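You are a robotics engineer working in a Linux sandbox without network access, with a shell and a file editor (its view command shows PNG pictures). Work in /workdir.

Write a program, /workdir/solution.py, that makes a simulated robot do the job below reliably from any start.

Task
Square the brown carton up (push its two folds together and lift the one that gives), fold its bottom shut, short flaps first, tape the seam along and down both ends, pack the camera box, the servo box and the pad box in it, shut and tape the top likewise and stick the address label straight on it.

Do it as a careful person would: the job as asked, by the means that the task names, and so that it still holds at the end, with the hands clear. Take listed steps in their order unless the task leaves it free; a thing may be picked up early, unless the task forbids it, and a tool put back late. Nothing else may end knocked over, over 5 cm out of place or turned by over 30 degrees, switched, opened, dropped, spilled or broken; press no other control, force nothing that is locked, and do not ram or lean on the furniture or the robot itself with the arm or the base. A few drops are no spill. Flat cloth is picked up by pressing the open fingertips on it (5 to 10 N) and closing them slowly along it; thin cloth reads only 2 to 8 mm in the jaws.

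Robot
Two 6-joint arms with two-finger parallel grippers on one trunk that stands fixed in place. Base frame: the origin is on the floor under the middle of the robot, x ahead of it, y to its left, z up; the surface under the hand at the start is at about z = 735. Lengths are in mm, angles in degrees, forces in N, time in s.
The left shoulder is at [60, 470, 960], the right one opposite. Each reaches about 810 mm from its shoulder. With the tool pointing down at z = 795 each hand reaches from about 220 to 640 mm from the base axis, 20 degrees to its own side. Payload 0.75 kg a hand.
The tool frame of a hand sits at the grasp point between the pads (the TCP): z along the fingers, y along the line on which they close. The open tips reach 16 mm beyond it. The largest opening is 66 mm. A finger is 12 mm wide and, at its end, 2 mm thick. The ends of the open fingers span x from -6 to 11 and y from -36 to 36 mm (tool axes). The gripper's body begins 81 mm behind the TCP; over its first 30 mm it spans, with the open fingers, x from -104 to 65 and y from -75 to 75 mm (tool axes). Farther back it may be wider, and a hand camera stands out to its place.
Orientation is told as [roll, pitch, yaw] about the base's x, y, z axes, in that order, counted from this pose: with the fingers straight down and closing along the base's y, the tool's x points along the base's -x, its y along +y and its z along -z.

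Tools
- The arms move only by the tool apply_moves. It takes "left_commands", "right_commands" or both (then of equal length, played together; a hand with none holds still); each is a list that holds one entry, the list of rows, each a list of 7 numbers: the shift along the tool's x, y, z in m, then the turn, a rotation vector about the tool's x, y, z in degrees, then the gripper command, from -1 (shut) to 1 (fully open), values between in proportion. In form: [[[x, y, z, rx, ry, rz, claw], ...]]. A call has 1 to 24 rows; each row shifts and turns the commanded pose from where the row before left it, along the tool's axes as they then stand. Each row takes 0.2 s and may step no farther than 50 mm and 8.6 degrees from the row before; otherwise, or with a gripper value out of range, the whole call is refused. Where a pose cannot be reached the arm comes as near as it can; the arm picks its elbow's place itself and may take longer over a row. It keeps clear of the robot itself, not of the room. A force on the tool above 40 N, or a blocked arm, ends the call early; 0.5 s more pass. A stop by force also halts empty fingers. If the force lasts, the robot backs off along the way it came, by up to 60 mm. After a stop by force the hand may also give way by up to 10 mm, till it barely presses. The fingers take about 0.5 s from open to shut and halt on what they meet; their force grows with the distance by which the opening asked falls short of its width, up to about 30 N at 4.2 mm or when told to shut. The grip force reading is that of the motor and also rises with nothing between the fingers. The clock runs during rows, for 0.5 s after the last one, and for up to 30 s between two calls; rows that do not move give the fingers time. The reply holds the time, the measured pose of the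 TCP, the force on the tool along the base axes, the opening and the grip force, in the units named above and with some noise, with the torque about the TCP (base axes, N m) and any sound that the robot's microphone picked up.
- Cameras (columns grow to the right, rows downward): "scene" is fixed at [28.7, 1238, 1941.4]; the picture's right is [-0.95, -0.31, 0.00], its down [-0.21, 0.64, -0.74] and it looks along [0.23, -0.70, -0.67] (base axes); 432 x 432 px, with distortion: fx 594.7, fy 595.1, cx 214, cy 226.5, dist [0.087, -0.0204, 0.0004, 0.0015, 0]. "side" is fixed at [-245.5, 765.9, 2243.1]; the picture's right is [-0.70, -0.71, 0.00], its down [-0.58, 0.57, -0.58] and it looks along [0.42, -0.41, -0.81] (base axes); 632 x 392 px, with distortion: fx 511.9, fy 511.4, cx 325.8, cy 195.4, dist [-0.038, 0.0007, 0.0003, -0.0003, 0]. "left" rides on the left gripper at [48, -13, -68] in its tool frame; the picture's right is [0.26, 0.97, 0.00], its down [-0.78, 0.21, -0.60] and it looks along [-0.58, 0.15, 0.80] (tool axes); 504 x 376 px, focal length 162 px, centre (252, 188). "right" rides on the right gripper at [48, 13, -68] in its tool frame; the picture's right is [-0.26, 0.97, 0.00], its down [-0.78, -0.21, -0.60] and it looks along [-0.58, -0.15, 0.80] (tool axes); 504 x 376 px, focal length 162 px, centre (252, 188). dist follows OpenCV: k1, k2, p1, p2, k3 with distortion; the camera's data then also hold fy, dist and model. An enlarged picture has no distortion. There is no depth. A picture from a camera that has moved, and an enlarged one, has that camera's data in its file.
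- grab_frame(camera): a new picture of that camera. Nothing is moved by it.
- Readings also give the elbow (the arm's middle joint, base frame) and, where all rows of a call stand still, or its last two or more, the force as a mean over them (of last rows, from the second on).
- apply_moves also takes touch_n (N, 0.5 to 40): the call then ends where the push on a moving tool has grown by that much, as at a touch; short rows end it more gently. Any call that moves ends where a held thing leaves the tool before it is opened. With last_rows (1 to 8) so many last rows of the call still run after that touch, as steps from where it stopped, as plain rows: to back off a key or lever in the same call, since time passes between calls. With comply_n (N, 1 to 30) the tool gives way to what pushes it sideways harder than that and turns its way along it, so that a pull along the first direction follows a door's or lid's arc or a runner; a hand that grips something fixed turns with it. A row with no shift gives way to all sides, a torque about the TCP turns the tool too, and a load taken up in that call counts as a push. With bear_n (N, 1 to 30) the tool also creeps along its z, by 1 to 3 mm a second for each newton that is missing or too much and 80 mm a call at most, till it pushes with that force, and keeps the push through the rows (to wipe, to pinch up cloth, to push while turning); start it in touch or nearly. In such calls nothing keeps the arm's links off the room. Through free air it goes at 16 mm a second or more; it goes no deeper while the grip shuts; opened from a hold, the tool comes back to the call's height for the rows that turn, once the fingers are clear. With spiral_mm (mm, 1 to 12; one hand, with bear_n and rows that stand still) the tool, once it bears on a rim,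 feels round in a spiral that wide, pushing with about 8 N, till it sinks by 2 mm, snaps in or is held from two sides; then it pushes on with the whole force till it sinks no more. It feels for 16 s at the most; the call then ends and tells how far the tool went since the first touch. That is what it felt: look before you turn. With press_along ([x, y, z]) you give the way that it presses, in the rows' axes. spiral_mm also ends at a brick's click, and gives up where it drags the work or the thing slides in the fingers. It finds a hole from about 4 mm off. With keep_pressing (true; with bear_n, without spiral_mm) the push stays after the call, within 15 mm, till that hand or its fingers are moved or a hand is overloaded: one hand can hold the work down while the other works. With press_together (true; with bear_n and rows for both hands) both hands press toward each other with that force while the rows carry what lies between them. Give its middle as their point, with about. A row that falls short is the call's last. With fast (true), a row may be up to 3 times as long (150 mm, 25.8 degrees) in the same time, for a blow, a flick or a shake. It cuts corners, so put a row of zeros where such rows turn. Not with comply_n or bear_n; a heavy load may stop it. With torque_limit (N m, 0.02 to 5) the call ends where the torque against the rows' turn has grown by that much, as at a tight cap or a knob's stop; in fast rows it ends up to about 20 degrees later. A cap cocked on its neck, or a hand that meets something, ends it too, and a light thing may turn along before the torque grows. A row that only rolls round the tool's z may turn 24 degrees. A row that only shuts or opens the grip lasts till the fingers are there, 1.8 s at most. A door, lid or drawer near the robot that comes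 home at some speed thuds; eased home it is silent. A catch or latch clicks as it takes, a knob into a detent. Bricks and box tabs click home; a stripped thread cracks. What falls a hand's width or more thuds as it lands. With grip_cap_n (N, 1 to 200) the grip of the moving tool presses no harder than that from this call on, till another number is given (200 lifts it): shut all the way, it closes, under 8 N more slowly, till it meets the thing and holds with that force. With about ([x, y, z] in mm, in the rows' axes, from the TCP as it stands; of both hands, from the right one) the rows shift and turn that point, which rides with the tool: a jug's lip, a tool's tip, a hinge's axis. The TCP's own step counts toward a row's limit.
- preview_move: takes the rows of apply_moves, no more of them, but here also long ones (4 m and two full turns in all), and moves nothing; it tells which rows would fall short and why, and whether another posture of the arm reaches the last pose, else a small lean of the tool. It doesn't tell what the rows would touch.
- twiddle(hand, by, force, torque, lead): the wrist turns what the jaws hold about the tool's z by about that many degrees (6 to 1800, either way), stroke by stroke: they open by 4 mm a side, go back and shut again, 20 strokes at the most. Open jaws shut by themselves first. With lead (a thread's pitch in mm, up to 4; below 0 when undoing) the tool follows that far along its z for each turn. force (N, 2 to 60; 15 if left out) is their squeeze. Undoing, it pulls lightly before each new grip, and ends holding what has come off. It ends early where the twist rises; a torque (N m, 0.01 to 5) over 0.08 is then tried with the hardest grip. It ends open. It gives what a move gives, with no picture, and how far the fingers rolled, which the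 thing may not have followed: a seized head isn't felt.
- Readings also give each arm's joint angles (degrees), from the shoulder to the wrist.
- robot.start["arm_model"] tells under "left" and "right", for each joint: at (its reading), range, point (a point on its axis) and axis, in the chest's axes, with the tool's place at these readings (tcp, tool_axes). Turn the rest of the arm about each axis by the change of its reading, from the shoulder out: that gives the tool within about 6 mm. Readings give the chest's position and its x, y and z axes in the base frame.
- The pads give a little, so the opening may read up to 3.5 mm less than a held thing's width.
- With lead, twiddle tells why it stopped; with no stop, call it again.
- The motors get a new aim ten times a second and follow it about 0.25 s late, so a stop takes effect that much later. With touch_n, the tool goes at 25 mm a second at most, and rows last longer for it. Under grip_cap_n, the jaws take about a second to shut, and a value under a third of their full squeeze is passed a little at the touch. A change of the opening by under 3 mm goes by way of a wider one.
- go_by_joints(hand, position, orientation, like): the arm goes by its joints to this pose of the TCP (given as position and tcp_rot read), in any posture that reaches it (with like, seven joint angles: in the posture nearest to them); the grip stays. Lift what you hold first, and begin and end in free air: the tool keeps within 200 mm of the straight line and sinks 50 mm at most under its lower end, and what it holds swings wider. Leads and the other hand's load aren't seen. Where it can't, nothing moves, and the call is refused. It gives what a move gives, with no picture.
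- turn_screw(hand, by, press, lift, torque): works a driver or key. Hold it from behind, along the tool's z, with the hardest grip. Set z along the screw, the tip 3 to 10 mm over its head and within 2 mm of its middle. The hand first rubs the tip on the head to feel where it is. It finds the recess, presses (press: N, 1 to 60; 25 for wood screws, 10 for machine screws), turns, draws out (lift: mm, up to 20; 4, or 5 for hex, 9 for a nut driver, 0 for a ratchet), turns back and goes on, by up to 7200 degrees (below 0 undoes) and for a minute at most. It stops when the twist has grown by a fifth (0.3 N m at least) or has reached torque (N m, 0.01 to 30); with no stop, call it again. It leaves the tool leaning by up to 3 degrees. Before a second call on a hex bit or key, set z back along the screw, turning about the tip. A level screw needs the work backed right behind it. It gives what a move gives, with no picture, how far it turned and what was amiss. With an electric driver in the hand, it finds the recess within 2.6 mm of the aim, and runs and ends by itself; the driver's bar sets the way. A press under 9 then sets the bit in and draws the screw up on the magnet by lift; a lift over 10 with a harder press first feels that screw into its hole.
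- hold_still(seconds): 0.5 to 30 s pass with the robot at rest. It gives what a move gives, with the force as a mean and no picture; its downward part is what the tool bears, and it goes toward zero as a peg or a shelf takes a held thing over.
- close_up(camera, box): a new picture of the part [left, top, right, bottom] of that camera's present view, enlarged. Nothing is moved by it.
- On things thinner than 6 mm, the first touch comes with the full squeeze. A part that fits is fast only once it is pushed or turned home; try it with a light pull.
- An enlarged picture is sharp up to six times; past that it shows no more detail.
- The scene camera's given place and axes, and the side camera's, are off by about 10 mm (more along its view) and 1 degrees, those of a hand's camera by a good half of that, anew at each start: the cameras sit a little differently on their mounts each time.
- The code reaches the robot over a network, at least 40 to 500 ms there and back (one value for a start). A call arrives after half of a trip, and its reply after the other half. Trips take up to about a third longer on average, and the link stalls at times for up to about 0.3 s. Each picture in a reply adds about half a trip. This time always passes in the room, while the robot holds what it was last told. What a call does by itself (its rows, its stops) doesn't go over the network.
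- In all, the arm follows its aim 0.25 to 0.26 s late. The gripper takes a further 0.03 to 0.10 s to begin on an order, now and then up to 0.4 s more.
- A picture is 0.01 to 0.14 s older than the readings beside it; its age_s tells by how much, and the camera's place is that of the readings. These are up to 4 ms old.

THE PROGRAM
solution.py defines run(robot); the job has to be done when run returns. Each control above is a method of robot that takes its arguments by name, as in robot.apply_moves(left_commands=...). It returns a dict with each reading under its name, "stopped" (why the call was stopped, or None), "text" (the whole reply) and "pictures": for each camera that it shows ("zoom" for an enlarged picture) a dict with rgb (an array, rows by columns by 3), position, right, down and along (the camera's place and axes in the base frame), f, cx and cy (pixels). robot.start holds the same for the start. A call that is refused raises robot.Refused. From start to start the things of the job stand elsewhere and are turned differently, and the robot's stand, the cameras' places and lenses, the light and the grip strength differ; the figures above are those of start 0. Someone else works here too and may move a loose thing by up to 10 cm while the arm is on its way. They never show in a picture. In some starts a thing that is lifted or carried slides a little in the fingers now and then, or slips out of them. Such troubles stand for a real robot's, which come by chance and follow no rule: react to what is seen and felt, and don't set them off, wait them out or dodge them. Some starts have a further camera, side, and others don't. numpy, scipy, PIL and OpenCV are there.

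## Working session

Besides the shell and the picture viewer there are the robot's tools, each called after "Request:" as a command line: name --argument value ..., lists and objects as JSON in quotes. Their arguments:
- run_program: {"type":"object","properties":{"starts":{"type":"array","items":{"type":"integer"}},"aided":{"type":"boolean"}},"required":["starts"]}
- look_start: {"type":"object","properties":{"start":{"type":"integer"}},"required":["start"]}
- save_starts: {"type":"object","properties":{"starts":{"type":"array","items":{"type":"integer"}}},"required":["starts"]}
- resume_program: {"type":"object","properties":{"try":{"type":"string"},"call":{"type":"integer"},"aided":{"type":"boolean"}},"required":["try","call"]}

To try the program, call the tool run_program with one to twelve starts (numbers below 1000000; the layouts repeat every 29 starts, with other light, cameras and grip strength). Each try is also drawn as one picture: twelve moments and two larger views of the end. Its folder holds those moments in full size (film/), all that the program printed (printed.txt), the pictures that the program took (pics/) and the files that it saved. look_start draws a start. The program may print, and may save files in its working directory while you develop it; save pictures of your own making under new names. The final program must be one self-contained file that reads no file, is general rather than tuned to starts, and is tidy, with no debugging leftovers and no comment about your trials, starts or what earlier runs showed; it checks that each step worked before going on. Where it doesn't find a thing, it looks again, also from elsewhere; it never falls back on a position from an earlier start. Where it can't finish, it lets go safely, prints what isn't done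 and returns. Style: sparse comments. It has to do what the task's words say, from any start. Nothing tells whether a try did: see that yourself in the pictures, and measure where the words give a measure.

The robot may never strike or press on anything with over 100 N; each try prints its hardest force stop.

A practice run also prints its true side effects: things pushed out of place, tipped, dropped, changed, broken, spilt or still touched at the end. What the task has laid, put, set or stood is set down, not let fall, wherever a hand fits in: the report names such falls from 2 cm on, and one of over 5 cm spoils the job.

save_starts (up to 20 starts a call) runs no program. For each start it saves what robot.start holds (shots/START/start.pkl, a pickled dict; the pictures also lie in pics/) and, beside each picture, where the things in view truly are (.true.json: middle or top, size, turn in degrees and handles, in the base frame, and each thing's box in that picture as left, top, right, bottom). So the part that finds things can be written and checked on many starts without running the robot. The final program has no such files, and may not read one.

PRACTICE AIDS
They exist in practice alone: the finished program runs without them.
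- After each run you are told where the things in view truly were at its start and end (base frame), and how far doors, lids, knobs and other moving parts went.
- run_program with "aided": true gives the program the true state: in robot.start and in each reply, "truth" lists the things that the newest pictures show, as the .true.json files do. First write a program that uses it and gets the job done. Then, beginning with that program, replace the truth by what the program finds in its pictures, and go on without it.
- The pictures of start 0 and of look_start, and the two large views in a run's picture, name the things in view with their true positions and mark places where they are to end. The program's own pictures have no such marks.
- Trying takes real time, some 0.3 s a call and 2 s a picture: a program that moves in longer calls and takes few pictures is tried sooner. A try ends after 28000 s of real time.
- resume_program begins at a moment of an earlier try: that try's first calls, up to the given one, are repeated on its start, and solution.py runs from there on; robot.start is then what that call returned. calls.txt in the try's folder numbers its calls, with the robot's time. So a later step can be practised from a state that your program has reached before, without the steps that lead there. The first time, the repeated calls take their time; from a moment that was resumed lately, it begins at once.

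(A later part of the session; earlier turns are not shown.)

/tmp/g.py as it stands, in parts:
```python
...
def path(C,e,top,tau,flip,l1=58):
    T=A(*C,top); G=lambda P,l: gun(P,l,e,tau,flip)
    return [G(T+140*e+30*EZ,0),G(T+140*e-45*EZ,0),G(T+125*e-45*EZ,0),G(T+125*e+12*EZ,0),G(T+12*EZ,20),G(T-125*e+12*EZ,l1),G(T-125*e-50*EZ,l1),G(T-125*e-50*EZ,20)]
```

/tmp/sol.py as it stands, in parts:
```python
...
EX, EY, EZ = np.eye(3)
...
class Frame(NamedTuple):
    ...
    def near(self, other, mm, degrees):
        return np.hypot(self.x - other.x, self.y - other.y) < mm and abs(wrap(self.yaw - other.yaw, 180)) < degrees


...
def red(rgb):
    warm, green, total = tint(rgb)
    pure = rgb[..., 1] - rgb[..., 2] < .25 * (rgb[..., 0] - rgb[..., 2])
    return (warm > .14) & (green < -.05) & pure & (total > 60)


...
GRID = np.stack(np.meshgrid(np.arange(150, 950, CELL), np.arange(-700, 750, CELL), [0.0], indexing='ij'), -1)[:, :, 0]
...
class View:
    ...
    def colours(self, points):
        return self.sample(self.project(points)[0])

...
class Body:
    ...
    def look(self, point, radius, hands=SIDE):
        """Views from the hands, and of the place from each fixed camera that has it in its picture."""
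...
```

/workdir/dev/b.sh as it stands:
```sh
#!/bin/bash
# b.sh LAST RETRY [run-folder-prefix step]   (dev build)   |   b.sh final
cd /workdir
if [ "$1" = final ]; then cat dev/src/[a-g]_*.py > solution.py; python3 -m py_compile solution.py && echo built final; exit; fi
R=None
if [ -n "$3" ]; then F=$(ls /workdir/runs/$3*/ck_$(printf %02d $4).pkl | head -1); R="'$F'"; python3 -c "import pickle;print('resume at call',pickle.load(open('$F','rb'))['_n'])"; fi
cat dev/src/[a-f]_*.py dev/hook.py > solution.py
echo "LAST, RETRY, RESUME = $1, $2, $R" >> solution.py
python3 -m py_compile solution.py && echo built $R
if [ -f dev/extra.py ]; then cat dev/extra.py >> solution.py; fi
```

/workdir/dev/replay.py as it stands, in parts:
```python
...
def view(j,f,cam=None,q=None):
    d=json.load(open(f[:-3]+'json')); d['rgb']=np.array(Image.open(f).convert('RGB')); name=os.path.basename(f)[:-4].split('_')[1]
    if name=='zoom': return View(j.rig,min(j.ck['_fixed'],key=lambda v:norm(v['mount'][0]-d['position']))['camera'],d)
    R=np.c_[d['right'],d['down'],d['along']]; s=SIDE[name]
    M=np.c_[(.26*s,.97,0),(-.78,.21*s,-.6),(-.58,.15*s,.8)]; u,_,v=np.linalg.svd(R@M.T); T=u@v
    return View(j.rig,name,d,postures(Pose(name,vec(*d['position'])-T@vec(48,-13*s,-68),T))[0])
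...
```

```bash
cd /workdir; sed -n 1,420p dev/src/f_job.py
```

```text
# ---------------------------------------------------------------- the job

MIDDLE = vec(480, 0, TABLE)
OPEN, TUCKED, SPRUNG, SHUT = (0, 0, 0, 0), (0, 86, 0, 86), (50, 88, 50, 88), (90, 90, 90, 90)
SPREAD = -48, 0, -48, 0
SLIPS = (0, 0), (0, -12), (0, 12), (5, -25), (10, -38), (18, -50)


class Workplace(Body):
    """Finds things and gets about between them."""

    def __init__(self, robot):
        super().__init__(robot)
        self.bench, self.places, self.held = Bench(), {}, {}
        self.carton, self.shear, self.flaps = None, 2, OPEN
        self.carton_views = []

    def approach(self, *path):
        """Brings a hand to the first pose of a path, in the posture that suits all of it."""
        hand, jaw = path[0].hand, 66 if path[0].jaw is None else path[0].jaw
        if hand in self.held:
            raise Trouble(f'the {hand} hand is not free')
        if jaw < self.arms[hand].jaw:
            self.jaws(hand, jaw)
        self.travel(hand, easiest_posture(path)[1], self.bench.gap)
        if jaw > self.arms[hand].jaw:
            self.jaws(hand, jaw)

    def approach_both(self, *legs):
        for path in zip(*legs):
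            self.approach(*path)

    def rest(self, *hands):
        for hand in hands or SIDE:
            self.approach(resting(hand))

    def note(self, name, place):
        self.places[name] = place
        self.bench.bulk[name] = put(KINDS[name].bulk, place)
        return place

    def spot(self, name, views, guess=None):
        """A thing's place, near the guess or else anywhere; None if the views do not show it."""
        kind = KINDS[name]

        def shape(x, parts=kind.shapes[0]):
            return put(parts, Frame(*x, kind.z))

        def likeliest(views):
            allowed = self.bench.gap(GRID + (kind.z + 5) * EZ, name, 'unknown') > 5
            rough = search(views, shape, kind.look, kind.yaws, vec(*MIDDLE[:2], kind.z), allowed)
            allowed &= norm(GRID[..., :2] - rough[:2], axis=-1) < 60
            return search(views, shape, kind.look, kind.yaws, vec(*rough[:2], kind.z), allowed)

        def coloured(views, solid, axes, middle):
            return any(kind.look.colour(view.colours(.6 * solid.points @ axes.T + middle)).mean() > .15 for view in views)

        # An arm may hide the thing from some views, so each view makes a guess of its own as well.
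        guesses = [guess[:3]] if guess else [likeliest(some) for some in (views, *zip(views))]
        for parts in kind.shapes:
            found = []
            for start in guesses:
                x, support = fit(views, lambda x: shape(x, parts), kind.look, start, (15, 15, 10))
                clear = list(compress(views, support > .5))
                if np.mean([coloured(clear, *part) for part in shape(x, parts)]) > .5:
                    found.append((support @ support, *x))
            if found:
                return Frame(*max(found)[1:], kind.z)

    def find(self, name, views=None):
        """Looks where the thing was last seen, then all over the table, then from other places."""
        hand, known = KINDS[name].hand, self.places.get(name)
        place = known and self.spot(name, self.look(known.at(), 320 if name == 'carton' else 190, [hand]), known)
        place = place or self.spot(name, views or self.look(MIDDLE, 750, [hand]))
        for x, y in (340, 340), (300, 500), (440, 200), (300, 150), (480, 440):
            if not place:
                self.approach(lookout(hand, x, y))
                place = self.spot(name, self.look(MIDDLE, 750, [hand]))
        if not place:
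            raise Trouble(f'the {name} is nowhere to be seen')
        return self.note(name, place)

    def come_near(self, name, path_to):
        """Hovers at a thing till it is seen to be still there; path_to gives the hand's poses for a place."""
        for _ in range(4):
            place = self.places[name]
            path = path_to(place)
            self.approach(*path)
            if self.find(name).near(place, 10, 8) and norm(self.arms[path[0].hand].goal.p - path[0].p) < 5:
                return self.places[name]
        raise Trouble(f'the {name} does not stay put')

    def fit_carton(self, shape, guesses, spread, height):
        """The best fit from the guesses at the carton's state, of which the first is the likeliest."""
        place, near = self.carton[:3], self.carton._replace(z=height).at()
        for strayed in False, True:
            if strayed:
                self.approach_both([lookout(hand, 300, 440) for hand in SIDE])
            views = self.look(near, 300)
            if strayed:
                around = norm(GRID - near * (1, 1, 0), axis=-1) < 160
                place = search(views[2:] or views, lambda x: shape(vec(*x, *guesses[0])), CARTON_LOOK,
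                               self.carton.yaw + np.arange(-60, 61, 10), near, around)
            fits = [fit(views, shape, CARTON_LOOK, (*place, *guess), spread, (28, 16, 8, 4, 2.5)) for guess in guesses]
            scores = [support.sum() - .005 * np.abs(x[3:] - guess).sum() for (x, support), guess in zip(fits, guesses)]
            x, support = fits[np.argmax([scores[0] + .1, *scores[1:]])]
            if np.sort(support)[-2:].mean() > .35:
                self.bench.bulk['carton'], self.carton_views = shape(x), views
                return x
        raise Trouble('the carton is not as it should be')

    def locate_lying(self, *shears):
        x = self.fit_carton(lying_carton, [[shear] for shear in shears], (20, 20, 8, 15), TABLE + 70)
        self.carton, self.shear = Frame(*x[:3]), x[3]
        return self.carton

    def locate(self, *states):
        """The standing carton's rim; states are the flap angles that it may have."""
        rim = self.carton.z
        x = self.fit_carton(lambda x: standing_carton(x, rim), [(90, *flaps) for flaps in states or [self.flaps]],
                            (15, 15, 6, 1.5, 8, 8, 8, 8), rim - 40)
        self.carton, self.flaps = Frame(*x[:3], rim), x[4:]
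        return self.carton

    def review(self):
        """Sees how the carton lies or stands after a mishap."""
        if self.carton.z > TABLE:
            self.locate(self.flaps, OPEN, TUCKED, SPRUNG, SHUT, SPREAD)
            return
        self.locate_lying(self.shear, 2, 45, 90, 135)
        if sin(self.shear) < .4:
            self.find('carton')

    def come_to_carton(self, *paths):
        """Brings each hand to the beginning of its path, and sees that the carton is still where it was."""
        was = self.carton
        parts = placed(self.bench.bulk['carton'], was.R.T, -was.R.T @ was.at())
        for path in paths:
            self.approach(*path)
        x, support = fit(self.look(was._replace(z=TABLE + 90).at(), 300), lambda x: put(parts, Frame(*x, was.z)),
                         CARTON_LOOK, was[:3], (15, 15, 6), (28, 16, 8, 4))
        if support.max() < .3 or not was.near(Frame(*x), 10, 4):
            self.rest()
            self.review()
            if not self.carton.near(was, 6, 3):
                raise Trouble('the carton has been moved')
            for path in paths:
                self.approach(*path)

    def check_hold(self, hand):
        if self.opening(hand) < 12:
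            raise Trouble(f'the {self.held[hand][0]} has slipped out of the fingers')

    def gun_grip(self):
        """The grip on the gun, which may have slid and tilted in the fingers."""
        self.check_hold(RIGHT)
        (name, grip), view, tool = self.held[RIGHT], self.view(RIGHT), self.pose(RIGHT)
        fits = [fit([view], lambda x: placed(placed(parts, *grip.slid(*x)), tool.R, tool.p), look,
                    (along, 0, pitch, 0), (6, 3, 6, 1), (12, 8, 4, 2, 1))
                for (parts, look), (along, pitch) in product(HELD_GUN, SLIPS)]
        x, support = max(fits, key=lambda f: f[1][0] - .003 * abs(f[0][2]))
        if support[0] > .35 and np.abs(x[:3]).max() > 1.2:
            grip = grip.slid(*x[:3])
        self.held[RIGHT], self.arms[RIGHT].contact = (name, grip), grip.p + grip.R @ GUN_ROLLER
        return grip


class Job(Workplace):
    def __init__(self, robot):
        super().__init__(robot)
        self.station = self.gun_home = self.gun_rest = None
        self.overfold = 134

    def attempt(self, step, *arguments):
        for tries_left in (2, 1, 0):
            try:
                return step(*arguments)
            except Trouble:
                self.let_go()
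                if not tries_left:
                    raise
            if self.carton:
                with suppress(Trouble):
                    self.review()

    def let_go(self):
        """Backs both hands off, sets down what they hold and parks them."""
        actions = self.back_off, self.set_down, self.set_down, self.rest
        for hand, action in [*product(self.held, [self.ease_off]), *product(SIDE, actions)]:
            with suppress(Trouble):
                action(hand)

    def ease_off(self, hand):
        now = self.arms[hand].goal
        self.go(now.moved(-np.clip(2 * now.push, -12, 12)), speed=40)

    def back_off(self, hand):
        if hand not in self.held:
            now = self.arms[hand].goal
            self.go(within_reach(now.moved(45 * EZ - 25 * now.R[:, 2])), speed=80)

    def set_down(self, hand):
        name, _ = self.held.get(hand, (None, None))
        if name and norm(self.pose(hand).p - self.arms[hand].goal.p) > 35:
            self.jump(hand, self.arms[hand].q)
        if name == 'label':
            self.lay_label()
        elif name == 'tape gun' and self.opening(hand) > 12:
            self.put_gun()
        elif name in BOXES and self.opening(hand) > 12:
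            self.put_box_back()
        self.forget_load(hand)

    def forget_load(self, hand):
        self.held.pop(hand, None)
        self.arms[hand].weight, self.arms[hand].contact = 0, TIP

    # Getting ready

    def calibrate(self):
        """Fits the errors of arms and cameras to many views of the flat carton."""
        kind = KINDS['carton']

        def shape(x):
            return put(FLAT, Frame(*x))

        for hand in SIDE:
            self.approach(lookout(hand))
        guess = search(self.look(MIDDLE, 750), shape, kind.look, kind.yaws, MIDDLE, GRID[..., 0] < 700)
        target = Frame(*guess).at(SHORT / 2)
        before, views = self.look(target, 300), []
        for hand in SIDE:
            for q in calibration_postures(hand, target, self.bench.gap):
                self.travel(hand, q, self.bench.gap)
                views.append(self.view(hand))
            self.approach(lookout(hand))
        views = before + views + self.look(target, 300)
        self.rig.values[:] = 0
        x, support = fit(views, shape, kind.look, guess, (30, 30, 8), (55, 40, 25, 12, 6, 3, 2), self.rig)
        if np.median(support) < .4 or np.abs(support[:len(before)] - support[-len(before):]).max() > .3:
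            self.rig.values[:] = 0
            raise Trouble('the views of the carton disagree')
        self.note('carton', Frame(*x))
        return views

    def survey(self):
        self.bench, self.places = Bench(), {}
        views = self.calibrate()
        overview = self.look(MIDDLE, 750)
        for name in 'tape gun', 'label', *BOXES:
            self.find(name, overview)
        self.bench.map(views + overview)
        self.gun_home = self.places['tape gun']
        self.station, self.gun_rest = plan_station(self.bench, self.gun_home)

    def nudge_gun(self):
        if self.places['tape gun'].near(self.gun_rest, 10, 6):
            return
        self.grip_gun()
        up = 20 if self.places['tape gun'].near(self.gun_rest, 100, 30) else 180
        self.go(self.arms[RIGHT].goal.moved(up * EZ), gripping(self.gun_rest, up).opened(0), speed=40 + up / 2)
        self.put_gun()
        self.approach(lookout(RIGHT))

    def slide_box(self, name, keep_out=()):
        """Draws a box out of the way and into reach, with the fingertips on its top."""
        top = BOXES[name][2] / 2

        def press(place, up, force=0):
            return pressing(LEFT, place.at(up=top + up) - 7 * way, force, 26)

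        for _ in range(5):
            place = self.places[name]
            goal = plan_box(self.bench, name, place, self.station, keep_out)
            if goal.near(place, 1, 1):
                return
            way = unit(goal.at() - place.at())
            self.approach(press(place, 60), press(place, 0), press(goal, 0))
            if self.find(name).near(place, 8, 10):
                self.go(press(place, 8))
                self.go(press(place, 1), press(place, -1, 4), speed=30)
                self.go(press(goal, -1, 4), speed=60)
                self.go(press(goal, 3), press(goal, 70), speed=80)
                self.note(name, goal)
                self.jaws(LEFT, 66)
                self.find(name)

    def make_room(self):
        """Moves the boxes and the flat carton to where the work needs them."""
        for _ in range(4):
            flat = self.places['carton']
            goal = plan_flat(self.bench, flat)
            hands = [part for pose in squaring_poses(goal) for part in placed(GRIPPER + FINGERS, pose.R, pose.p)]
            for name in sorted(BOXES, key=lambda name: -self.places[name].y):
                self.slide_box(name, flat_sweep(flat, goal) + hands)
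            if flat.near(goal, 10, 4):
                break
            self.approach_both(dragging(flat, 70), dragging(flat, 0), dragging(goal, 0))
            if self.find('carton').near(flat, 10, 4):
                self.go(dragging(flat, 12))
                self.go(dragging(flat, 2), dragging(flat, -1, 6), speed=30)
                self.go(*[dragging(flat.toward(goal, t), -1, 6) for t in (.25, .5, .75, 1)], speed=60)
                self.go(dragging(goal, 3), dragging(goal, 80), speed=80)
                self.note('carton', goal)
            self.rest()
            self.find('carton')
        self.carton = self.places['carton']

    # Making the carton up

    def pry(self, hand, squeeze):
        """Pushes the folds together and, if the one on this hand's side gives, lifts it."""
        self.make_room()
        flat, stop = self.carton if hand == RIGHT else self.carton.shifted(SHORT, 0, 180), OTHER[hand]
        apart = [stopping(flat, stop, 0, -18), lifting(flat, hand, 2.5).moved(30 * flat.e)]
        above = [pose.moved(55 * EZ) for pose in apart]
        opening = [[stopping(flat, stop, 0, squeeze), lifting(flat, hand, angle)] for angle in (2.5, *range(5, 41, 5))]
        rise = [[stopping(flat, stop, angle), lifting(flat, hand, angle)] for angle in range(45, 96, 5)]
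        self.approach_both(above, apart, rise[-1])
        if not self.find('carton').near(self.carton, 5, 2):
            return
        self.go([pose.moved(10 * EZ) for pose in apart], speed=60)
        self.trim(*SIDE)
        self.go(apart, *opening, speed=28)
        x, support = fit(self.look(flat.at(75, 0, 50), 300), lying_carton, CARTON_LOOK, (*flat[:3], 36), (4, 4, 2, 15))
        if x[3] < 20 or support.max() < .4:
            self.go(*opening[::-1], apart, above, speed=60)
            self.rest()
            self.review()
            return
        self.go(*rise, speed=80)
        self.carton = flat._replace(yaw=self.carton.yaw)
        self.wait(4)
        self.go(*rise[:0:-1], [stopping(flat, stop, 50, -20), lifting(flat, hand, 35)], speed=80)
        self.go([above[0], lifting(flat, hand, 35).moved(50 * flat.e)])
        self.rest()
        self.locate_lying(90 + 45 * SIDE[hand], 90 + 65 * SIDE[hand], 90 + 88 * SIDE[hand])

    def bend_past_square(self):
        """Bends the open tube so far that it springs back to square."""
        hand = RIGHT if self.shear < 90 else LEFT
        flat, stop, start = self.carton.shifted(0, 0, 180 * (hand == LEFT)), OTHER[hand], 85 - abs(self.shear - 90)
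        slant = easiest((0, -.2, .2, .7), lambda slant: [[straddling(flat, hand, slant, a)] for a in (start, 70, 92)])
        apart = [stopping(flat, stop, start, -22, 5), straddling(flat, hand, slant, start, off=45)]
        rise = [[stopping(flat, stop, angle, -5, 5), straddling(flat, hand, slant, angle, sink)]
                for angle, sink in np.linspace((start, 0), (92, 10), 10)]
        over = [shearing(flat, stop, angle, 0, force) for angle, force in np.linspace((92, 12), (self.overfold, 5), 9)]
        away = rise[-1][0].moved(25 * EZ - 60 * flat.e)
        self.come_to_carton([apart[0].moved(50 * EZ), apart[0], rise[-1][0], away, over[0], over[-1]],
                            [apart[1].moved(20 * EZ), apart[1], rise[-1][1]])
        self.go([apart[0].moved(8 * EZ), apart[1]], speed=80)
        self.trim(stop)
        self.go(apart, *rise, straddling(flat, hand, slant, 92, 14, 13), speed=60)
        self.go(away, away.moved(150 * EZ), shearing(flat, stop, 92, 30), shearing(flat, stop, 92, 10))
        self.go(shearing(flat, stop, 92, 1), over[0], speed=30)
        self.go(*[straddling(flat, hand, slant, 92, 14, off=off).opened(66) for off in (0, 0, 70)], speed=80)
        self.go(*over, speed=60)
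        self.wait(8)
        self.go(*[shearing(flat, stop, *at) for at in np.linspace((self.overfold, 0), (100, 12), 7)], speed=50)
        self.go(shearing(flat, stop, 100, 70))
        self.rest()
        self.locate_lying(90, 70, 110, self.shear)
        self.overfold = np.clip(self.overfold + (self.shear - 90) * SIDE[hand], 120, 150)

    def square(self):
        for hand, squeeze in (RIGHT, 7), (RIGHT, 10), (RIGHT, 13), (LEFT, 7), (RIGHT, 13), (LEFT, 13), (RIGHT, 13):
            if abs(self.shear - 90) < 5:
                return
            if sin(self.shear) < .4:
                self.pry(hand, squeeze)
            else:
                self.bend_past_square()
        raise Trouble('the carton does not stay square')

    def check_squeeze(self):
        """Hands that have lost the carton between them come closer than they are meant to."""
        if norm(self.pose(LEFT).p - self.pose(RIGHT).p) < norm(self.arms[LEFT].goal.p - self.arms[RIGHT].goal.p) - 5:
            raise Trouble('the carton is not firm between the hands')

    def tip_over(self):
        middle = self.carton.shifted(SHORT / 2 * cos(self.shear))._replace(z=TABLE + CARD + SHORT / 2)
        goal = Frame(max(self.station.x, self.bench.edge + 90), self.station.y + 30, -90, RIM_BOTTOM_UP)
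        high, down = goal._replace(z=TABLE + 172), goal.raised(-51)

        def clamp(frame, roll, up=0):
            return clamping(frame.raised(up), roll, -3, 10)

        carry = [clamp(middle, 36, 65)] + [clamp(high, roll) for roll in (26, 6, -14, -34, -54)]
        self.come_to_carton(*zip(clamping(middle.raised(50), 36, 50), clamping(middle, 36, 25), *carry))
        self.go(clamping(middle, 36, 25), clamping(middle, 36, 8))
        self.trim(*SIDE)
        self.go(clamping(middle, 36, 0), clamp(middle, 36), clamp(middle, 36, 15), speed=30)
        self.check_squeeze()
        self.go(*carry, speed=100)
        self.carton, self.flaps = goal, OPEN
        self.go(clamp(down, -54), speed=50)
        self.go(clamping(down, -54, 0), clamping(down, -54, 15), speed=40)
        self.go(clamping(down.raised(80), -30, 100))
        self.rest()

    def stand_up(self):
        """Tips the tube over so that its bottom flaps point up."""
        if self.carton.z == TABLE:
            self.locate_lying(90, 65, 115)
            self.square()
            self.tip_over()
        self.locate()

    def fold_short_flaps(self):
        """Bends each in while the other hand backs the carton, then both well past level, so that they stay down."""
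        if self.carton.z == RIM_UPRIGHT:
            self.go_to_station(20, 7)
        rim, before = self.carton, self.flaps

        def both(*at):
            return [tucking(rim, hand, *at) for hand in SIDE]

        deep = [both(*at) for at in ((33, 0), (24, -22), (18, -34), (12, -42))]
        self.come_to_carton(*zip(both(-42, 95, 22), both(-25, -8, 22), both(10, 50, 22), *deep))
        for hand in RIGHT, LEFT:
```

```bash
cd /workdir; sed -n 420,830p dev/src/f_job.py; cat dev/src/g_run.py
```

```text
        for hand in RIGHT, LEFT:
            backing = [tucking(rim, OTHER[hand], *at, 22) for at in ((-30, 60), (-25, -8), (-6, -8))]
            self.go([tucking(rim, hand, -30, 55, 22), backing[0]], *backing[1:], speed=80)
            self.go(*[tucking(rim, hand, *at) for at in ((10, 50, 22), (32, 25), (33, 0))], speed=50)
            self.go([tucking(rim, hand, 15, 70, 22), backing[1]], [tucking(rim, hand, -30, 70, 22), backing[0]],
                    speed=100)
        self.go(both(0, 70), both(33, 50), deep[0], speed=80)
        self.go(*deep[1:], speed=40)
        self.wait(13)
        self.go(both(30, -5), both(20, 95), speed=100)
        self.rest()
        self.locate(*[(before[0], one, before[2], other) for one, other in ((86, 86), (15, 86), (86, 15))], before)
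        if min(self.flaps[1::2]) < 55:
            raise Trouble('a short flap still stands')

    def go_to_station(self, mm=10, degrees=4):
        """Slides and turns the carton by a long flap."""
        goal = self.station._replace(z=self.carton.z)
        for _ in range(3):
            rim, flap = self.carton, self.flaps[2]
            if flap > 25 or rim.near(goal, mm, degrees) and rim.x > min(goal.x - 6, self.bench.edge + 62):
                return
            way = [pinching(rim.toward(goal, t), flap, 2, 0) for t in np.linspace(0, 1, 8)]
            self.come_to_carton([pinching(rim, flap, 70, 44), *way])
            self.go(pinching(rim, flap, 0, 44), speed=80)
            self.jaws(LEFT, 0)
            self.go(*way, speed=80)
            self.jaws(LEFT, 40)
            self.go(pinching(goal, flap, 70, 40))
            self.carton = goal
            self.rest(LEFT)
            self.locate()
        if not self.carton.near(goal, 25, 8):
            raise Trouble('the carton cannot be moved into place')

    def fold_long_flaps(self):
        self.go_to_station(20, 7)
        rim, before = self.carton, self.flaps
        start = min(*before[::2], 0) - 25
        above = [pose.moved(60 * EZ) for pose in folding(rim, start, 92)]
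        self.come_to_carton(*zip(above, folding(rim, start, 65), folding(rim, 94)))
        self.go(folding(rim, start, 90), folding(rim, start + 5, 65), speed=80)
        self.go(*[folding(rim, angle) for angle in np.linspace(start + 15, 94, 12)], speed=60)
        self.wait(5)
        self.go(folding(rim, 60), folding(rim, 0, 80), speed=100)
        self.rest()
        self.locate(SPRUNG, (0, 86, 0, 86), before)
        if min(self.flaps[::2]) < 30:
            raise Trouble('a long flap does not stay folded')

    def flip(self):
        rim = self.carton
        middle = rim.raised(-56.5)
        high, down = self.station._replace(yaw=rim.yaw, z=TABLE + 185), self.station._replace(yaw=rim.yaw, z=TABLE + 56)

        def pinch(frame, roll, tilt, up=0):
            return flipping(frame.raised(up), roll, tilt, -1, 10)

        above = flipping(middle.raised(60), 0, 30, 45)
        carry = [pinch(middle, 0, 36, 20), *[pinch(high, roll, 12 * cos(roll)) for roll in range(0, 181, 15)]]
        carry += [pinch(down, 180, -30, 24)]
        self.come_to_carton(*zip(above, pinch(middle, 0, 38), *carry))
        self.go(flipping(middle, 0, 38, 18), flipping(middle, 0, 38, 6))
        self.go(flipping(middle, 0, 38, 0), pinch(middle, 0, 38), speed=30)
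        self.go(*carry, speed=100)
        self.carton, self.flaps = down._replace(z=RIM_UPRIGHT), OPEN
        self.go(pinch(down, 180, -32), speed=30)
        self.go(flipping(down.raised(2), 180, -32, 3), flipping(down.raised(9), 180, -32, 25), speed=40)
        self.go(flipping(down.raised(110), 180, -15, 60))
        self.rest()

    def is_bottom_up(self):
        """The outline is the same either way up, but only the bottom has tape across it."""
        top = self.locate()._replace(z=RIM_BOTTOM_UP)
        taped = np.median(self.tape_contrasts(top)[:3]) > .04
        if taped != (self.carton.z == RIM_BOTTOM_UP):
            self.carton = top if taped else top._replace(z=RIM_UPRIGHT)
            self.locate(SHUT if taped else OPEN)
        return taped

    def turn_over(self):
        if self.is_bottom_up():
            self.flip()
            if self.is_bottom_up():
                raise Trouble('the carton has not turned over')

    # Taping

    def grip_gun(self):
        gun = self.come_near('tape gun', lambda gun: [gripping(gun, 90), gripping(gun), gripping(gun, 180)])
        self.go(gripping(gun, 30), speed=100)
        self.trim(RIGHT)
        self.go(gripping(gun), speed=60)
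        if not 17 < self.jaws(RIGHT, 0) < 26:
            self.jaws(RIGHT, 40)
            raise Trouble('the handle is not between the fingers')
        self.held[RIGHT] = 'tape gun', GUN_GRIPPED
        self.arms[RIGHT].weight = GUN_WEIGHT

    def lower_gun(self):
        """Sets the gun down; if it sags, the table turns it back in the fingers."""
        rest, grip = self.gun_rest, self.held[RIGHT][1]
        down = laying_down(rest, grip, 0)
        self.go(laying_down(rest, grip, 1, 30), laying_down(rest, grip, 1, 10))
        self.go(*[laying_down(rest, grip, share) for share in (1, .75, .5, .25)], down.moved(-3 * EZ), speed=40)
        self.forget_load(RIGHT)
        self.go(down.moved(-EZ), speed=25)
        self.jaws(RIGHT, 40)
        self.note('tape gun', rest)
        self.go(down.moved(130 * EZ))

    def right_gun(self):
        """Points the hand more and more upward and eases the grip, till the gun's own weight has turned it back."""
        ready = self.arms[RIGHT].q
        for tilt in range(24, 81, 8):
            self.swing(RIGHT, np.r_[WRIST_OVER[:3], 0, -10 - tilt, 0])
            try:
                self.jaws(RIGHT, 0, grip_cap_n=19)
                self.wait(1)
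            finally:
                self.jaws(RIGHT, 0, grip_cap_n=200)
            if sag(self.gun_grip()) < 8:
                break
        self.swing(RIGHT, ready)

    def take_gun(self):
        """Stands the gun up beyond the carton; if it stays askew in the fingers, it is laid down and gripped anew."""
        stations = (170, 70, 0), FAR_END, (125, 12, 0), (0, 12, 12), (-125, 12, 58), NEAR_END
        _, ready = easiest_posture([rolling(self.carton, GUN_GRIPPED, *at) for at in stations])
        for _ in range(3):
            self.grip_gun()
            self.go(self.arms[RIGHT].goal.moved(180 * EZ))
            self.swing(RIGHT, WRIST_OVER, ready)
            if sag(self.gun_grip()) > 8:
                self.right_gun()
            if abs(sag(self.gun_grip())) < 13:
                return
            self.put_gun()
        raise Trouble('the gun does not stay firm in the fingers')

    def put_gun(self):
        rim, hand = self.carton, self.arms[RIGHT].goal
        if hand.R[2, 2] > -.8:
            along = (hand.p + hand.R @ (GUN_GRIPPED.p + GUN_GRIPPED.R @ GUN_ROLLER) - rim.at()) @ rim.e
            self.go(*[rolling(rim, GUN_GRIPPED, at, 70, 0) for at in (np.clip(1.3 * along, -180, 170), 170)], speed=120)
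            self.swing(RIGHT, WRIST_OVER, postures(gripping(self.gun_rest, 180))[0])
        self.gun_grip()
        self.lower_gun()

    def roll(self, *stations, push=ZERO, twist=0, deeper=ZERO, speed=25):
        """Moves the roller through (along, up, lean) stations, and tells whether tape was heard to run."""
        poses = [rolling(self.carton, self.held[RIGHT][1], *at, push, twist) for at in stations]
        rips = self.heard.count('rip')
        self.go(*[pose._replace(p=pose.p + deeper) for pose in poses], speed=speed)
        return self.heard.count('rip') > rips

    def lay_on_wall(self, along, heights, lean, force, twist):
        """Rolls over an end wall till the tape takes. The weaker the grip, the farther the wrist has to twist."""
        stations, sign = [(along, up, lean) for up in np.linspace(*heights, 7)], -np.sign(along)
        inward, twist = sign * self.carton.e, twist + lack(self.reply['right_gripper_force'], 33)
        for extra in 0, 3, 6:
            bearing = dict(push=force * inward, twist=sign * (twist + extra), deeper=extra * inward)
            self.roll(stations[0], deeper=-min(extra, 3) * inward)
            self.roll(stations[0], **bearing)
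            if self.roll(*stations[1:], **bearing):
                return
        raise Trouble('the tape does not take')

    def lay_on_seam(self, *stations, speed=40):
        ran = self.roll(*[(along, 10, lean) for along, lean in stations], push=-8 * EZ, speed=speed)
        if not ran or 'snap' in self.heard:
            raise Trouble('the tape does not run unbroken along the seam')

    def tape_far_end(self):
        _, low, lean = FAR_END
        self.roll((160, 40, -5), FAR_END, speed=150)
        self.gun_grip()
        self.roll((135, low, lean), speed=50)
        self.lay_on_wall(125, (low, -7), lean, 5.5, 5)
        self.heard.clear()
        self.roll((127, -7, lean))
        self.roll((127, 18, -20), (105, 18, 0), speed=40)

    def tape_seam(self):
        rim = self.carton
        self.gun_grip()
        self.roll((105, 12, 0))
        self.lay_on_seam((105, 0), (85, 4), (65, 8), speed=25)
        self.go(holding(rim, 0), holding(rim, 40).moved(-15 * rim.e), speed=60)
        self.go(steadying(rim, 60).moved(70 * rim.w - 40 * rim.e))
        for stretch in ((65, 8), (20, 11)), ((20, 11), (-30, 14)), ((-30, 14), (-70, 19)):
            self.lay_on_seam(*stretch)
        self.go(steadying(rim, 30), steadying(rim, 0), steadying(rim, -2, 15), speed=80)
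        self.lay_on_seam((-70, 19), (-105, 25))

    def tape_near_end(self):
        """Rolls the tape down the near wall and draws it over the blade."""
        along, low, lean = NEAR_END
        self.roll((-108, 14, 30), (-130, 14, 50), (-130, -16, lean), speed=40)
        self.gun_grip()
        self.lay_on_wall(along, (-16, low), lean, 5, 7)
        self.roll((-132, low, lean), speed=40)
        for station in CUTTING:
            self.roll(station, speed=60)
            if 'snap' in self.heard[-1:]:
                return
        raise Trouble('the tape is not cut')

    def tape_contrasts(self, rim):
        """How far the tape's hue stands out from the card, thrice along the seam and at both ends."""
        patches = [(rim.at(along, 0, CARD), EZ) for along in (-75, 0, 75)]
        patches += [(rim.at(end * (END + CARD / 2), 0, -25), end * rim.e) for end in (-1, 1)]
        return [max(strip_contrast(view, *patch, rim.w) for view in self.carton_views) for patch in patches]

    def is_taped(self):
        self.approach(inspecting(self.carton))
        rim = self.locate(SHUT, SPRUNG)
        return min(self.flaps[::2]) > 65 and min(self.tape_contrasts(rim)) > .02

    def tape(self, last):
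        rim = self.locate(self.flaps, SPRUNG, SHUT)
        if min(self.flaps[::2]) > 65 and self.is_taped():
            return
        if rim.x < self.bench.edge + 45:
            raise Trouble('the carton is too near the edge to be pressed on')
        self.take_gun()
        self.approach(holding(rim, 90), holding(rim, 0))
        self.go(holding(rim, 10), speed=60)
        self.go(holding(rim, -1, 19), speed=30)
        self.tape_far_end()
        self.tape_seam()
        self.tape_near_end()
        self.go(steadying(rim, 0), steadying(rim, 60).moved(60 * rim.w))
        self.rest(LEFT)
        if last:
            _, self.gun_rest = last_rests(self.bench, self.gun_home).beside(rim, CARD)
        self.put_gun()
        if not self.is_taped():
            raise Trouble('the tape does not run along the seam and down both ends')

    # Packing

    def spread_long_flaps(self):
        rim = self.carton
        self.come_to_carton(*zip(spreading(rim, 8, 130), spreading(rim, 10), spreading(rim, -90)))
        self.go(spreading(rim, 9, 90), spreading(rim, 10), speed=100)
        self.go(*[spreading(rim, angle) for angle in range(-10, -91, -10)], speed=60)
        self.wait(5)
        self.go(spreading(rim, -55), spreading(rim, -28, 60), spreading(rim, 0, 110), speed=100)
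        self.rest()
        self.locate(SPREAD, OPEN)
        if max(self.flaps[::2]) > -25:
            raise Trouble('a long flap does not stay open')

    def plan_pick(self, name, place):
        """The grip and the hand's poses, from above the box to its seat."""
        width, plans = BOXES[name][1], []
        for grip, yaw in product(box_grips(name), (0, 180)):
            R, jaw = turn(yaw * EZ) @ place.R, min(66, width + 18)
            path = [within_reach(grip.pose(LEFT, R, place.at(up=up), jaw), limit=596) for up in (65, 0, 190)]
            above, down, _ = path
            path += packing(self.carton, name, grip, width)
            room = self.bench.gap(hand_points(down), name).min()
            present = norm(turn_between(self.arms[LEFT].goal.R, above.R)) < 15
            plans.append((min(easiest_posture(path)[0], 20) - lack(room, 8) + 15 * present, grip, path))
        return max(plans, key=lambda plan: plan[0])[1:]

    def put_box_back(self):
        name, grip = self.held[LEFT]
        place, now = self.places[name], self.arms[LEFT].goal
        over, down = (within_reach(grip.pose(LEFT, place.R, place.at(up=up)), limit=596) for up in (190, 0))
        self.go(within_reach(now.moved((over.p - now.p) * EZ)), over, down.moved(20 * EZ))
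        self.go(down, speed=30)
        self.forget_load(LEFT)
        self.note(name, place)
        self.jaws(LEFT, 66)
        self.go(down.moved(80 * EZ))

    def grip_box(self, name):
        """Grips a box, which may have fallen on its edge; returns the hand's pose above it and the width held."""
        self.find(name)
        self.slide_box(name)
        place = self.come_near(name, lambda place: self.plan_pick(name, place)[1])
        grip, (_, down, lifted, *_) = self.plan_pick(name, place)
        self.go(down.moved(25 * EZ), speed=100)
        self.trim(LEFT)
        self.go(down, speed=50)
        misses = np.abs(vec(*BOXES[name][1:]) - 1.5 - self.jaws(LEFT, 0))
        if misses.min() > 5:
            self.jaws(LEFT, down.jaw)
            raise Trouble(f'the {name} is not between the fingers')
        self.held[LEFT], self.places[name] = (name, grip), place._replace(yaw=heading((down.R @ grip.R)[:, 0]))
        del self.bench.bulk[name]
        return lifted.opened(0), BOXES[name][1 + misses.argmin()]

    def is_packed(self, name):
        """Looks down into the carton for the box's colour."""
        rim = self.carton
        floor = vec(*[rim.at(*at, FLOOR + 32 - rim.z) for at in product(range(-100, 101, 5), range(-65, 66, 5))])
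        share = KINDS[name].look.colour(self.view(LEFT).colours(floor)).mean()
        self.rest(LEFT)
        return share > .005

    def pack(self, name):
        rim = self.locate()
        if name not in self.bench.bulk:
            self.approach(peering(rim))
            if self.is_packed(name):
                return
        lifted, width = self.grip_box(name)
        way = packing(rim, name, self.held[LEFT][1], width)
        self.go(lifted, *way[:2])
        self.check_hold(LEFT)
        self.go(*way[2:4], speed=70)
        self.check_hold(LEFT)
        self.trim(LEFT)
        self.go(way[4], speed=40)
        self.jaws(LEFT, width + 5)
        self.forget_load(LEFT)
        self.go(*way[3:1:-1], way[1].opened(66), speed=100)
        if not self.is_packed(name):
            raise Trouble(f'the {name} is not in the carton')

    # The label

    def take_label(self):
        """Peels the label off its feeder by its free edge."""
        hold, lean = plan_peel(self.find('label'), self.carton)
        label = self.come_near('label', lambda label: peeling(label, hold, lean) + laying(self.carton, hold))
        _, before, pinch, *away = peeling(label, hold, lean)
        self.go(before)
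        self.trim(RIGHT)
        self.go(pinch, speed=40)
        self.jaws(RIGHT, 0)
        self.go(*away[:2], speed=40)
        self.held[RIGHT] = 'label', hold
        self.go(away[2])
        self.swing(RIGHT, follow(self.arms[RIGHT].q, waypoints([away[2], laying(self.carton, hold)[0]]))[-1])
        if self.spot('label', self.look(label.at(), 150, [RIGHT]), label):
            self.forget_load(RIGHT)
            raise Trouble('the label has stayed on its feeder')

    def lay_label(self):
        """Lays the label down, the far edge first, and pins it while the fingers come away from its glue."""
        rim, pin = self.carton, (LABEL_SEAT[0] + 34, LABEL_SEAT[1] + 8)
        way = laying(rim, self.held[RIGHT][1])
        self.forget_load(RIGHT)
        self.go(way[1])
        self.go(*way[2:6], speed=30)
        self.approach(dabbing(rim, pin[0] + 20, 40, 60), dabbing(rim, *pin, 0))
        self.go(dabbing(rim, *pin, 14), speed=100)
        self.go(dabbing(rim, *pin, 2), dabbing(rim, *pin, -1, 13), speed=40)
        self.go(*way[6:-1], speed=30)
        self.go(way[-1], speed=80)
        self.go(dabbing(rim, *pin, 14), dabbing(rim, pin[0] + 20, 40, 60), speed=80)
        self.rest()

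    def label_on(self, rim):
        """The label's place along and across the carton's top and its skew; None if it is not there."""
        top, views = rim.raised(CARD), self.look(rim.at(), 170)
        fits = [fit(views, lambda x: put(LABEL, top.shifted(*x)), LABEL_LOOK, (along, LABEL_SEAT[1], 0), (15, 10, 8),
                    (24, 12, 6, 3)) for along in LABEL_SEAT[0] + vec(0, -30, 30)]
        x, support = max(fits, key=lambda f: f[1].sum())
        return x if support.max() > .45 else None

    def stick_label(self):
        rim = self.locate(SHUT)
        if self.label_on(rim) is None:
            self.take_label()
            self.lay_label()
            rim = self.locate(SHUT)
        place = self.label_on(rim)
        if place is not None:
            spots = [place[:2] + (along, across) for along in (42, 21, 0, -21, -42) for across in (0, 27, -27)]
            self.approach(dabbing(rim, *spots[0], 70), *[dabbing(rim, *spot, 0) for spot in spots[2::6]])
            self.dab(rim, *spots)
            self.go(self.arms[LEFT].goal.moved(15 * EZ), dabbing(rim, 30, 60, 80))
            self.rest(LEFT)
            place = self.label_on(self.locate(SHUT))
        if place is None or abs(place[2]) > 6:
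            raise Trouble('the label does not lie straight on the top')

    def dab(self, rim, *spots):
        """Presses each spot, and stays on the last."""
        stroke = (12, 0), (2, 0), (-1, 8), (-1, 8), (2, 0), (12, 0)
        legs = [dabbing(rim, *spot, *at) for spot, at in product(spots, stroke)]
        self.go(self.arms[LEFT].goal.moved(12 * EZ), *legs[:-2], speed=50)

    def steps(self):
        return [('survey the bench', self.survey),
                ('make room for the carton', self.nudge_gun),
                ('lay the carton ready', self.make_room),
                ('square the carton', self.square),
                ('stand it bottom up', self.stand_up),
                ('fold the short bottom flaps', self.fold_short_flaps),
                ('move it beside the gun', self.go_to_station),
                ('fold the long bottom flaps', self.fold_long_flaps),
                ('tape the bottom', self.tape, False),
                ('turn it upright', self.turn_over),
                ('line it up', self.go_to_station),
                ('open the top', self.spread_long_flaps),
                *[(f'pack the {name}', self.pack, name) for name in BOXES],
                ('fold the short top flaps', self.fold_short_flaps),
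                ('fold the long top flaps', self.fold_long_flaps),
                ('tape the top', self.tape, True),
                ('stick the label on', self.stick_label)]


def run(robot):
    job = Job(robot)
    steps = job.steps()
    for i, (_, *step) in enumerate(steps):
        try:
            job.attempt(*step)
        except Trouble as trouble:
            print(f'Stopped, as {trouble}. Not done: ' + '; '.join(name for name, *_ in steps[i:]) + '.')
            return
    print('The carton is packed, taped and labelled.')
```

```bash
cd /workdir; grep -n "^def \|^class " dev/src/d_poses.py; sed -n '/^def label_pinch/,$p' dev/src/d_poses.py; cat dev/src/e_plan.py
```

```text
3:class Kind(NamedTuple):
13:def box_kind(name, length, width, height):
27:def put(parts, frame):
31:class Bench:
62:def resting(hand):
66:def lookout(hand, x=340, y=340):
70:def inspecting(rim):
76:def calibration_postures(hand, target, gap):
92:def pressing(hand, point, force=0, jaw=0):
99:def dragging(flat, up, force=0):
103:def stopping(flat, hand, angle, inward=0, climb=30):
111:def lifting(flat, hand, angle, off=0):
118:def straddling(flat, hand, slant, angle, sink=0, force=0, off=0):
129:def shearing(flat, hand, angle, up, force=0):
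135:def clamping(middle, roll, gap, force=0):
145:def tucking(rim, hand, inside, up, lean=12):
152:def on_long_flap(rim, hand, R, angle, radius, face):
159:def folding(rim, angle, radius=55):
164:def spreading(rim, angle, radius=52):
169:def pinching(rim, angle, off, jaw):
175:def flipping(middle, roll, tilt, gap, force=0):
184:def on_top(rim, along, across, up):
188:def holding(rim, up, force=0):
193:def steadying(rim, up, force=0):
198:class Grip(NamedTuple):
222:def sag(grip):
227:def laying_down(rest, grip, share, up=0):
235:def rolling(rim, grip, along, up, lean, push=ZERO, twist=0):
243:def carried_points(pose, grip, parts):
252:def box_grips(name):
258:def packing(rim, name, grip, width):
267:def peering(rim):
277:def label_seat(rim):
281:def label_pinch(label, hold, along, up, lean=58, jaw=None):
288:def peeling(label, hold, lean):
293:def laying(rim, hold):
297:def dabbing(rim, along, across, up, force=0):
def label_pinch(label, hold, along, up, lean=58, jaw=None):
    """The right hand's jaws above and below a label's near edge; hold is its angle to the label and its roll."""
    aside, roll = hold
    R = aim(leaning(label.e, lean) * cos(aside) + label.w * sin(aside), label.w) @ turn(roll * EZ)
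    return fingertip(RIGHT, label.at(along, 0, up), R, jaw=jaw)


def peeling(label, hold, lean):
    places = (-75, 70, lean, 24), (-62, 0, lean), (-40, 0, lean), (-60, 12, lean), (-70, 60, lean), (-50, 130, lean)
    return [label_pinch(label, hold, *at) for at in places]


def laying(rim, hold):
    return [label_pinch(label_seat(rim), hold, *at) for at in LAYING]


def dabbing(rim, along, across, up, force=0):
    point = on_top(rim, along, across, up)
    R = within_reach(fingertip(LEFT, point, aim(leaning(level(rim.yaw - 60), 34), -EZ)), limit=580).R
    return fingertip(LEFT, point, R, EZ, 0, force)


# ---------------------------------------------------------------- planning

def lack(value, wanted):
    return np.maximum(wanted - value, 0)


def overreach(poses, limit=588):
    return max(lack(limit, norm(wrist_reach(pose))) for pose in poses)


DRIFT = 9  # how far sliding and folding push the carton to the left


def gripping(gun, up=0):
    return GUN_GRIPPED.pose(RIGHT, gun.R, gun.at(up=up), 40)


def overload(*poses, limit=10.45):
    """A cost for the load on the right shoulder as it holds the gun; near 11 N m it cannot lift it any more."""
    loads = []
    for pose in poses:
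        q = postures(pose)[0]
        p, R, axes, pivots = chain(RIGHT, q)
        loads.append(6.3 * levers(RIGHT, q)[1] + torques(axes, pivots, p + 60 * R[:, 0], -GUN_WEIGHT * EZ)[1])
    return 60 * lack(limit, max(loads)) + 150 * lack(limit + .3, max(loads))


class GunRests:
    """Places for the gun: where it lies, or shifted and turned from there."""

    def __init__(self, bench, gun, shifts, extra_cost):
        self.places, self.costs, self.points = [], [], []
        for far, way, yaw in [(0, 0, 0), *product(shifts, range(-150, -29, 15), (0, -10, 10))]:
            place = Frame(*(gun.at() + far * level(way))[:2], gun.yaw + yaw, gun.z)
            points = np.vstack([hand_points(gripping(place)), edge_points(put(GUN_BODY, place))])
            crowding = lack(bench.gap(points, 'carton', 'tape gun', *BOXES).min(), 9) + lack(place.x, bench.edge + 40)
            self.places.append(place)
            self.points.append(points)
            self.costs.append((far > 0) * (4 + .15 * far + .1 * abs(yaw) + crowding ** 2) + extra_cost(place, far))

    def beside(self, rim, height):
        """The lowest cost, and its place, beside a carton that rises so far above this rim."""
        carton = put([upright(block(LONG + 2 * CARD, SHORT + 2 * CARD, 300, 100), 0, 0, height - 150)], rim)
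        costs = self.costs + 2 * lack(distance(carton, np.array(self.points)).min(1), 15)
        return costs.min(), self.places[costs.argmin()]


def last_rests(bench, home):
    """Where the gun may be left in the end: no farther than 5 cm from where it lay at first, if that can be."""
    return GunRests(bench, home, (18, 30, 42, 60), lambda place, far: .1 * overload(gripping(place)) + 30 * (far > 45))


def plan_station(bench, gun):
    """Where the carton is to stand for taping and packing, and where the gun is to rest meanwhile."""
    rests = GunRests(bench, gun, (20, 36, 60, 85, 290, 330, 370), lambda place, far: overload(gripping(place)))
    returns, plans = last_rests(bench, gun), []
    for x, y, slant in product(range(385, 446, 10), range(-70, 21, 10), (-3, -.5, 2)):
        rim = Frame(x, y, heading(vec(x, y, 0) - shoulder(RIGHT)) - 90 + slant, RIM_UPRIGHT)
        near_end, far_end = rolling(rim, GUN_GRIPPED, *NEAR_END), rolling(rim, GUN_GRIPPED, *FAR_END)
        swept = np.vstack([carried_points(far_end, GUN_GRIPPED, GUN_BODY), hand_points(far_end)])
        cost, rest = rests.beside(rim, 114)
        cost += (overload(near_end, far_end, limit=10.15) + .5 * returns.beside(rim, CARD)[0]
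                 + .25 * overreach([Pose(LEFT, rim.at(31, 10, -60), DOWN)], 594) + 4 * lack(x, bench.edge + 72)
                 + lack(bench.gap(swept, 'carton', 'tape gun', *BOXES).min(), 15)
                 + .01 * abs(x - 400) + .1 * abs(slant))
        plans.append((cost, rim.shifted(0, -DRIFT)._replace(z=RIM_BOTTOM_UP), rest))
    return min(plans)[1:]


def squaring_poses(flat):
    middle = flat._replace(z=TABLE + CARD + SHORT / 2)
    return [stopping(flat, LEFT, 25, -15), stopping(flat, LEFT, 92, -5, 5), lifting(flat, RIGHT, 3).moved(32 * flat.e),
            lifting(flat, RIGHT, 3), lifting(flat, RIGHT, 90), straddling(flat, RIGHT, 0, 92), *clamping(middle, 36, 0)]


def flat_sweep(flat, goal):
    """The room for sliding the flat carton to a goal and for the wall that leans out as it is squared."""
    leaning_wall = put([upright(block(50, 253, 20, 25), -135, 0, 40)], goal)
    return [part for t in (0, .33, .67, 1) for part in put(KINDS['carton'].bulk, flat.toward(goal, t))] + leaning_wall


def plan_flat(bench, flat):
    """Where the flat carton can be squared; its present place, if that will do."""
    boxes, plans = [part for name in BOXES for part in bench.bulk[name]], []
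    for goal in [flat] + [Frame(*place) for place in product(range(370, 471, 20), range(30, 241, 15), (-90, -80))]:
        poses = squaring_poses(goal)
        outline = edge_points(flat_sweep(flat, goal)[1:])
        hands = np.vstack([hand_points(pose) for pose in poses])
        cost = (overreach(poses, 585) + lack(goal.x, bench.edge + 95) + 2 * lack(10, abs(goal.yaw + 84))
                + lack(bench.gap(outline, 'carton', 'robot', *BOXES).min(), 12)
                + lack(bench.gap(hands, 'carton', *BOXES).min(), 12)
                + .15 * lack(distance(boxes, np.vstack([outline, hands])).min(), 15)
                + 3 * (goal != flat) + .02 * norm(goal.at() - flat.at()))
        plans.append((cost, goal))
    return min(plans)[1]


def plan_box(bench, name, place, station, keep_out):
    """The nearest place for a box that is out of the way, in easy reach and can be slid to."""
    solid = bench.bulk[name][0][0]
    radius, outline = norm(solid.half[:2]), edge_points(put([upright(solid, 0, 0, 0)], place))[::4] - place.at()
    shifts = np.array([ZERO] + [far * level(way) for far, way in product(range(25, 201, 15), range(0, 360, 12))])
    goals = place.at() + shifts
    reach = norm((goals - shoulder(LEFT))[:, :2], axis=1)
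    room = [bench.gap((place.at() + t * shifts)[:, None] + outline, name).min(1) for t in (0, .25, .5, .75, 1)]
    cost = (lack(580, reach) + lack(reach, 250) + lack(goals[:, 0], bench.edge + radius)
            + lack(norm((goals - station.at())[:, :2], axis=1), 235)
            + 3 * lack(np.min(room[1:], 0), min(8, room[0][0])))
    if keep_out:
        cost += lack(distance(keep_out, goals[:, None] + outline).min(1), 12)
    cost[1:] += 4 + .04 * norm(shifts[1:], axis=1) + .4 * lack(room[-1][1:], 30) + .3 * lack(555, reach[1:])
    return Frame(*goals[cost.argmin()][:2], place.yaw, place.z)


def plan_peel(label, rim):
    """The hold on the label and the hand's lean; near the robot, it comes in more steeply or more from the side."""
    plans = []
    for aside, roll, lean in product((40, 55, 70), (0, 180), (58, 46, 36, 28)):
        way = peeling(label, (aside, roll), lean)
        room = distance(STAND + RIGHT_BASE, np.vstack([hand_points(pose) for pose in way])).min()
        ease, _ = easiest_posture(way + laying(rim, (aside, roll)))
        plans.append((lack(room, 2) + .5 * lack(ease, 15) + .4 * aside - .1 * lean, (aside, roll), lean))
    return min(plans)[1:]
```

```bash
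cd /workdir; python3 - <<'E'
import sys; sys.path.insert(0,'dev'); from sub import sub
sub('b','''def search(views, shape, look, yaws, near, allowed):
    """The place (x, y, yaw) in the allowed cells where a shape's shadow best covers its colour."""
    plane = GRID + near[2] * EZ
    seen = [view.colours(plane) for view in views]
    seen = [.6 * look.inside(rgb).astype('f4') + .4 * look.colour(rgb).astype('f4') for rgb in seen]
''','''def scenery(mask):
    """The patches of a mask that run off the far side or the flanks of the grid."""
    _, patches = cv2.connectedComponents(mask.astype('u1'))
    return mask & np.isin(patches, np.r_[patches[-1], patches[:, 0], patches[:, -1]])


def search(views, shape, look, yaws, near, allowed):
    """The place (x, y, yaw) in the allowed cells where a shape's shadow best covers its colour."""
    plane, seen = GRID + near[2] * EZ, []
    for rgb in (view.colours(plane) for view in views):
        beyond = look.colour is red and scenery(red(rgb))
        seen.append(np.where(beyond, 0, .6 * look.inside(rgb) + .4 * look.colour(rgb)).astype('f4'))
''')
sub('f','''            return any(kind.look.colour(view.colours(.6 * solid.points @ axes.T + middle)).mean() > .15 for view in views)
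''','''            inner = .6 * solid.points @ axes.T + middle
            return any(kind.look.colour(view.colours(inner)).mean() > .15 for view in views)
''')
E
dev/b.sh 18 1; ls runs | tail -30 | tr '\n' ' '; time python3 dev/replay.py 093 103 105 106
```

```text
built None
095_start3 095_start34 095_start5 095_start6 095_start7 096_start15 096_start5 097_start5 098_start5 099_start5 100_start5 101_start5 102_start9 103_start1 103_start12 103_start13 103_start15 103_start5 103_start9 104_start0 105_start12 105_start15 105_start5 105_start9 106_start31 106_start36 106_start40 106_start42 106_start45 106_start47 093_start10 4:  tape  3/0  label 2/0  camer 4/-0  servo 4/0  pad b 3/1 8.2s
093_start12 4:  tape  7/-1  label 8/-1  camer 13/-2  servo 10/-1  pad b 12/-2 7.2s
093_start5 4:  tape  3/-0  label 5/-0  camer 4/-0  servo 3/1  pad b 3/0 7.6s
093_start6 4:  tape  6/-0  label 8/-0  camer 6/-1  servo 6/-1  pad b 6/-2 7.1s
093_start8 4:  tape  4/-0  label 2/-0  camer 5/-0  servo 5/-1  pad b 6/-1 7.7s
093_start9 4:  tape  8/0  label 4/-1  camer 13/-0  servo 15/-1  pad b 15/0 7.5s
103_start1 4:  tape  4/1  label 1/1  camer 5/1  servo 4/2  pad b 5/1 7.6s
103_start12 4:  tape  7/-1  label 8/-1  camer 13/-2  servo 10/-1  pad b 12/-2 7.1s
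103_start13 4:  tape  1/-0  label 4/-0  camer 2/-0  servo 3/-1  pad b 4/1 7.7s
103_start15 4:  tape  2/0  label 6/-1  camer 2/-1  servo 2/-0  pad b 1/0 7.7s
103_start5 4:  tape  3/-0  label 5/-0  camer 3/-1  servo 2/1  pad b 2/0 7.2s
103_start9 4:  tape  8/-0  label 4/-1  camer 13/-0  servo 15/-1  pad b 14/0 7.1s
105_start12 4:  tape  7/-1  label 9/-1  camer 13/-2  servo 10/-1  pad b 12/-2 7.6s
105_start15 4:  tape  3/0  label 6/-0  camer 1/-1  servo 1/-0  pad b 1/0 9.2s
105_start5 4:  tape  3/-0  label 6/-0  camer 3/-1  servo 2/1  pad b 2/0 8.6s
105_start9 4:  tape  8/-0  label 4/-1  camer 12/-0  servo 14/-1  pad b 14/0 9.2s
106_start31 4:  tape  3/0  label 3/-0  camer 5/0  servo 4/0  pad b 4/1 7.9s
106_start36 4:  tape  5/-0  label 8/-1  camer 2/-1  servo 1/-1  pad b 2/-1 7.7s
106_start40 4:  tape  8/-0  label 15/0  camer 6/0  servo 6/-0  pad b 6/-1 8.0s
106_start42 4:  tape  2/0  label 5/-0  camer 2/-0  servo 3/-1  pad b 2/0 8.0s
106_start45 4:  tape  3/-0  label 3/-0  camer 3/-0  servo 2/-2  pad b 3/1 7.2s
106_start47 4:  tape  4/0  label 3/1  camer 8/1  servo 8/0  pad b 7/0 7.2s
real	2m52.209s
user	2m44.011s
sys	0m1.100s
```

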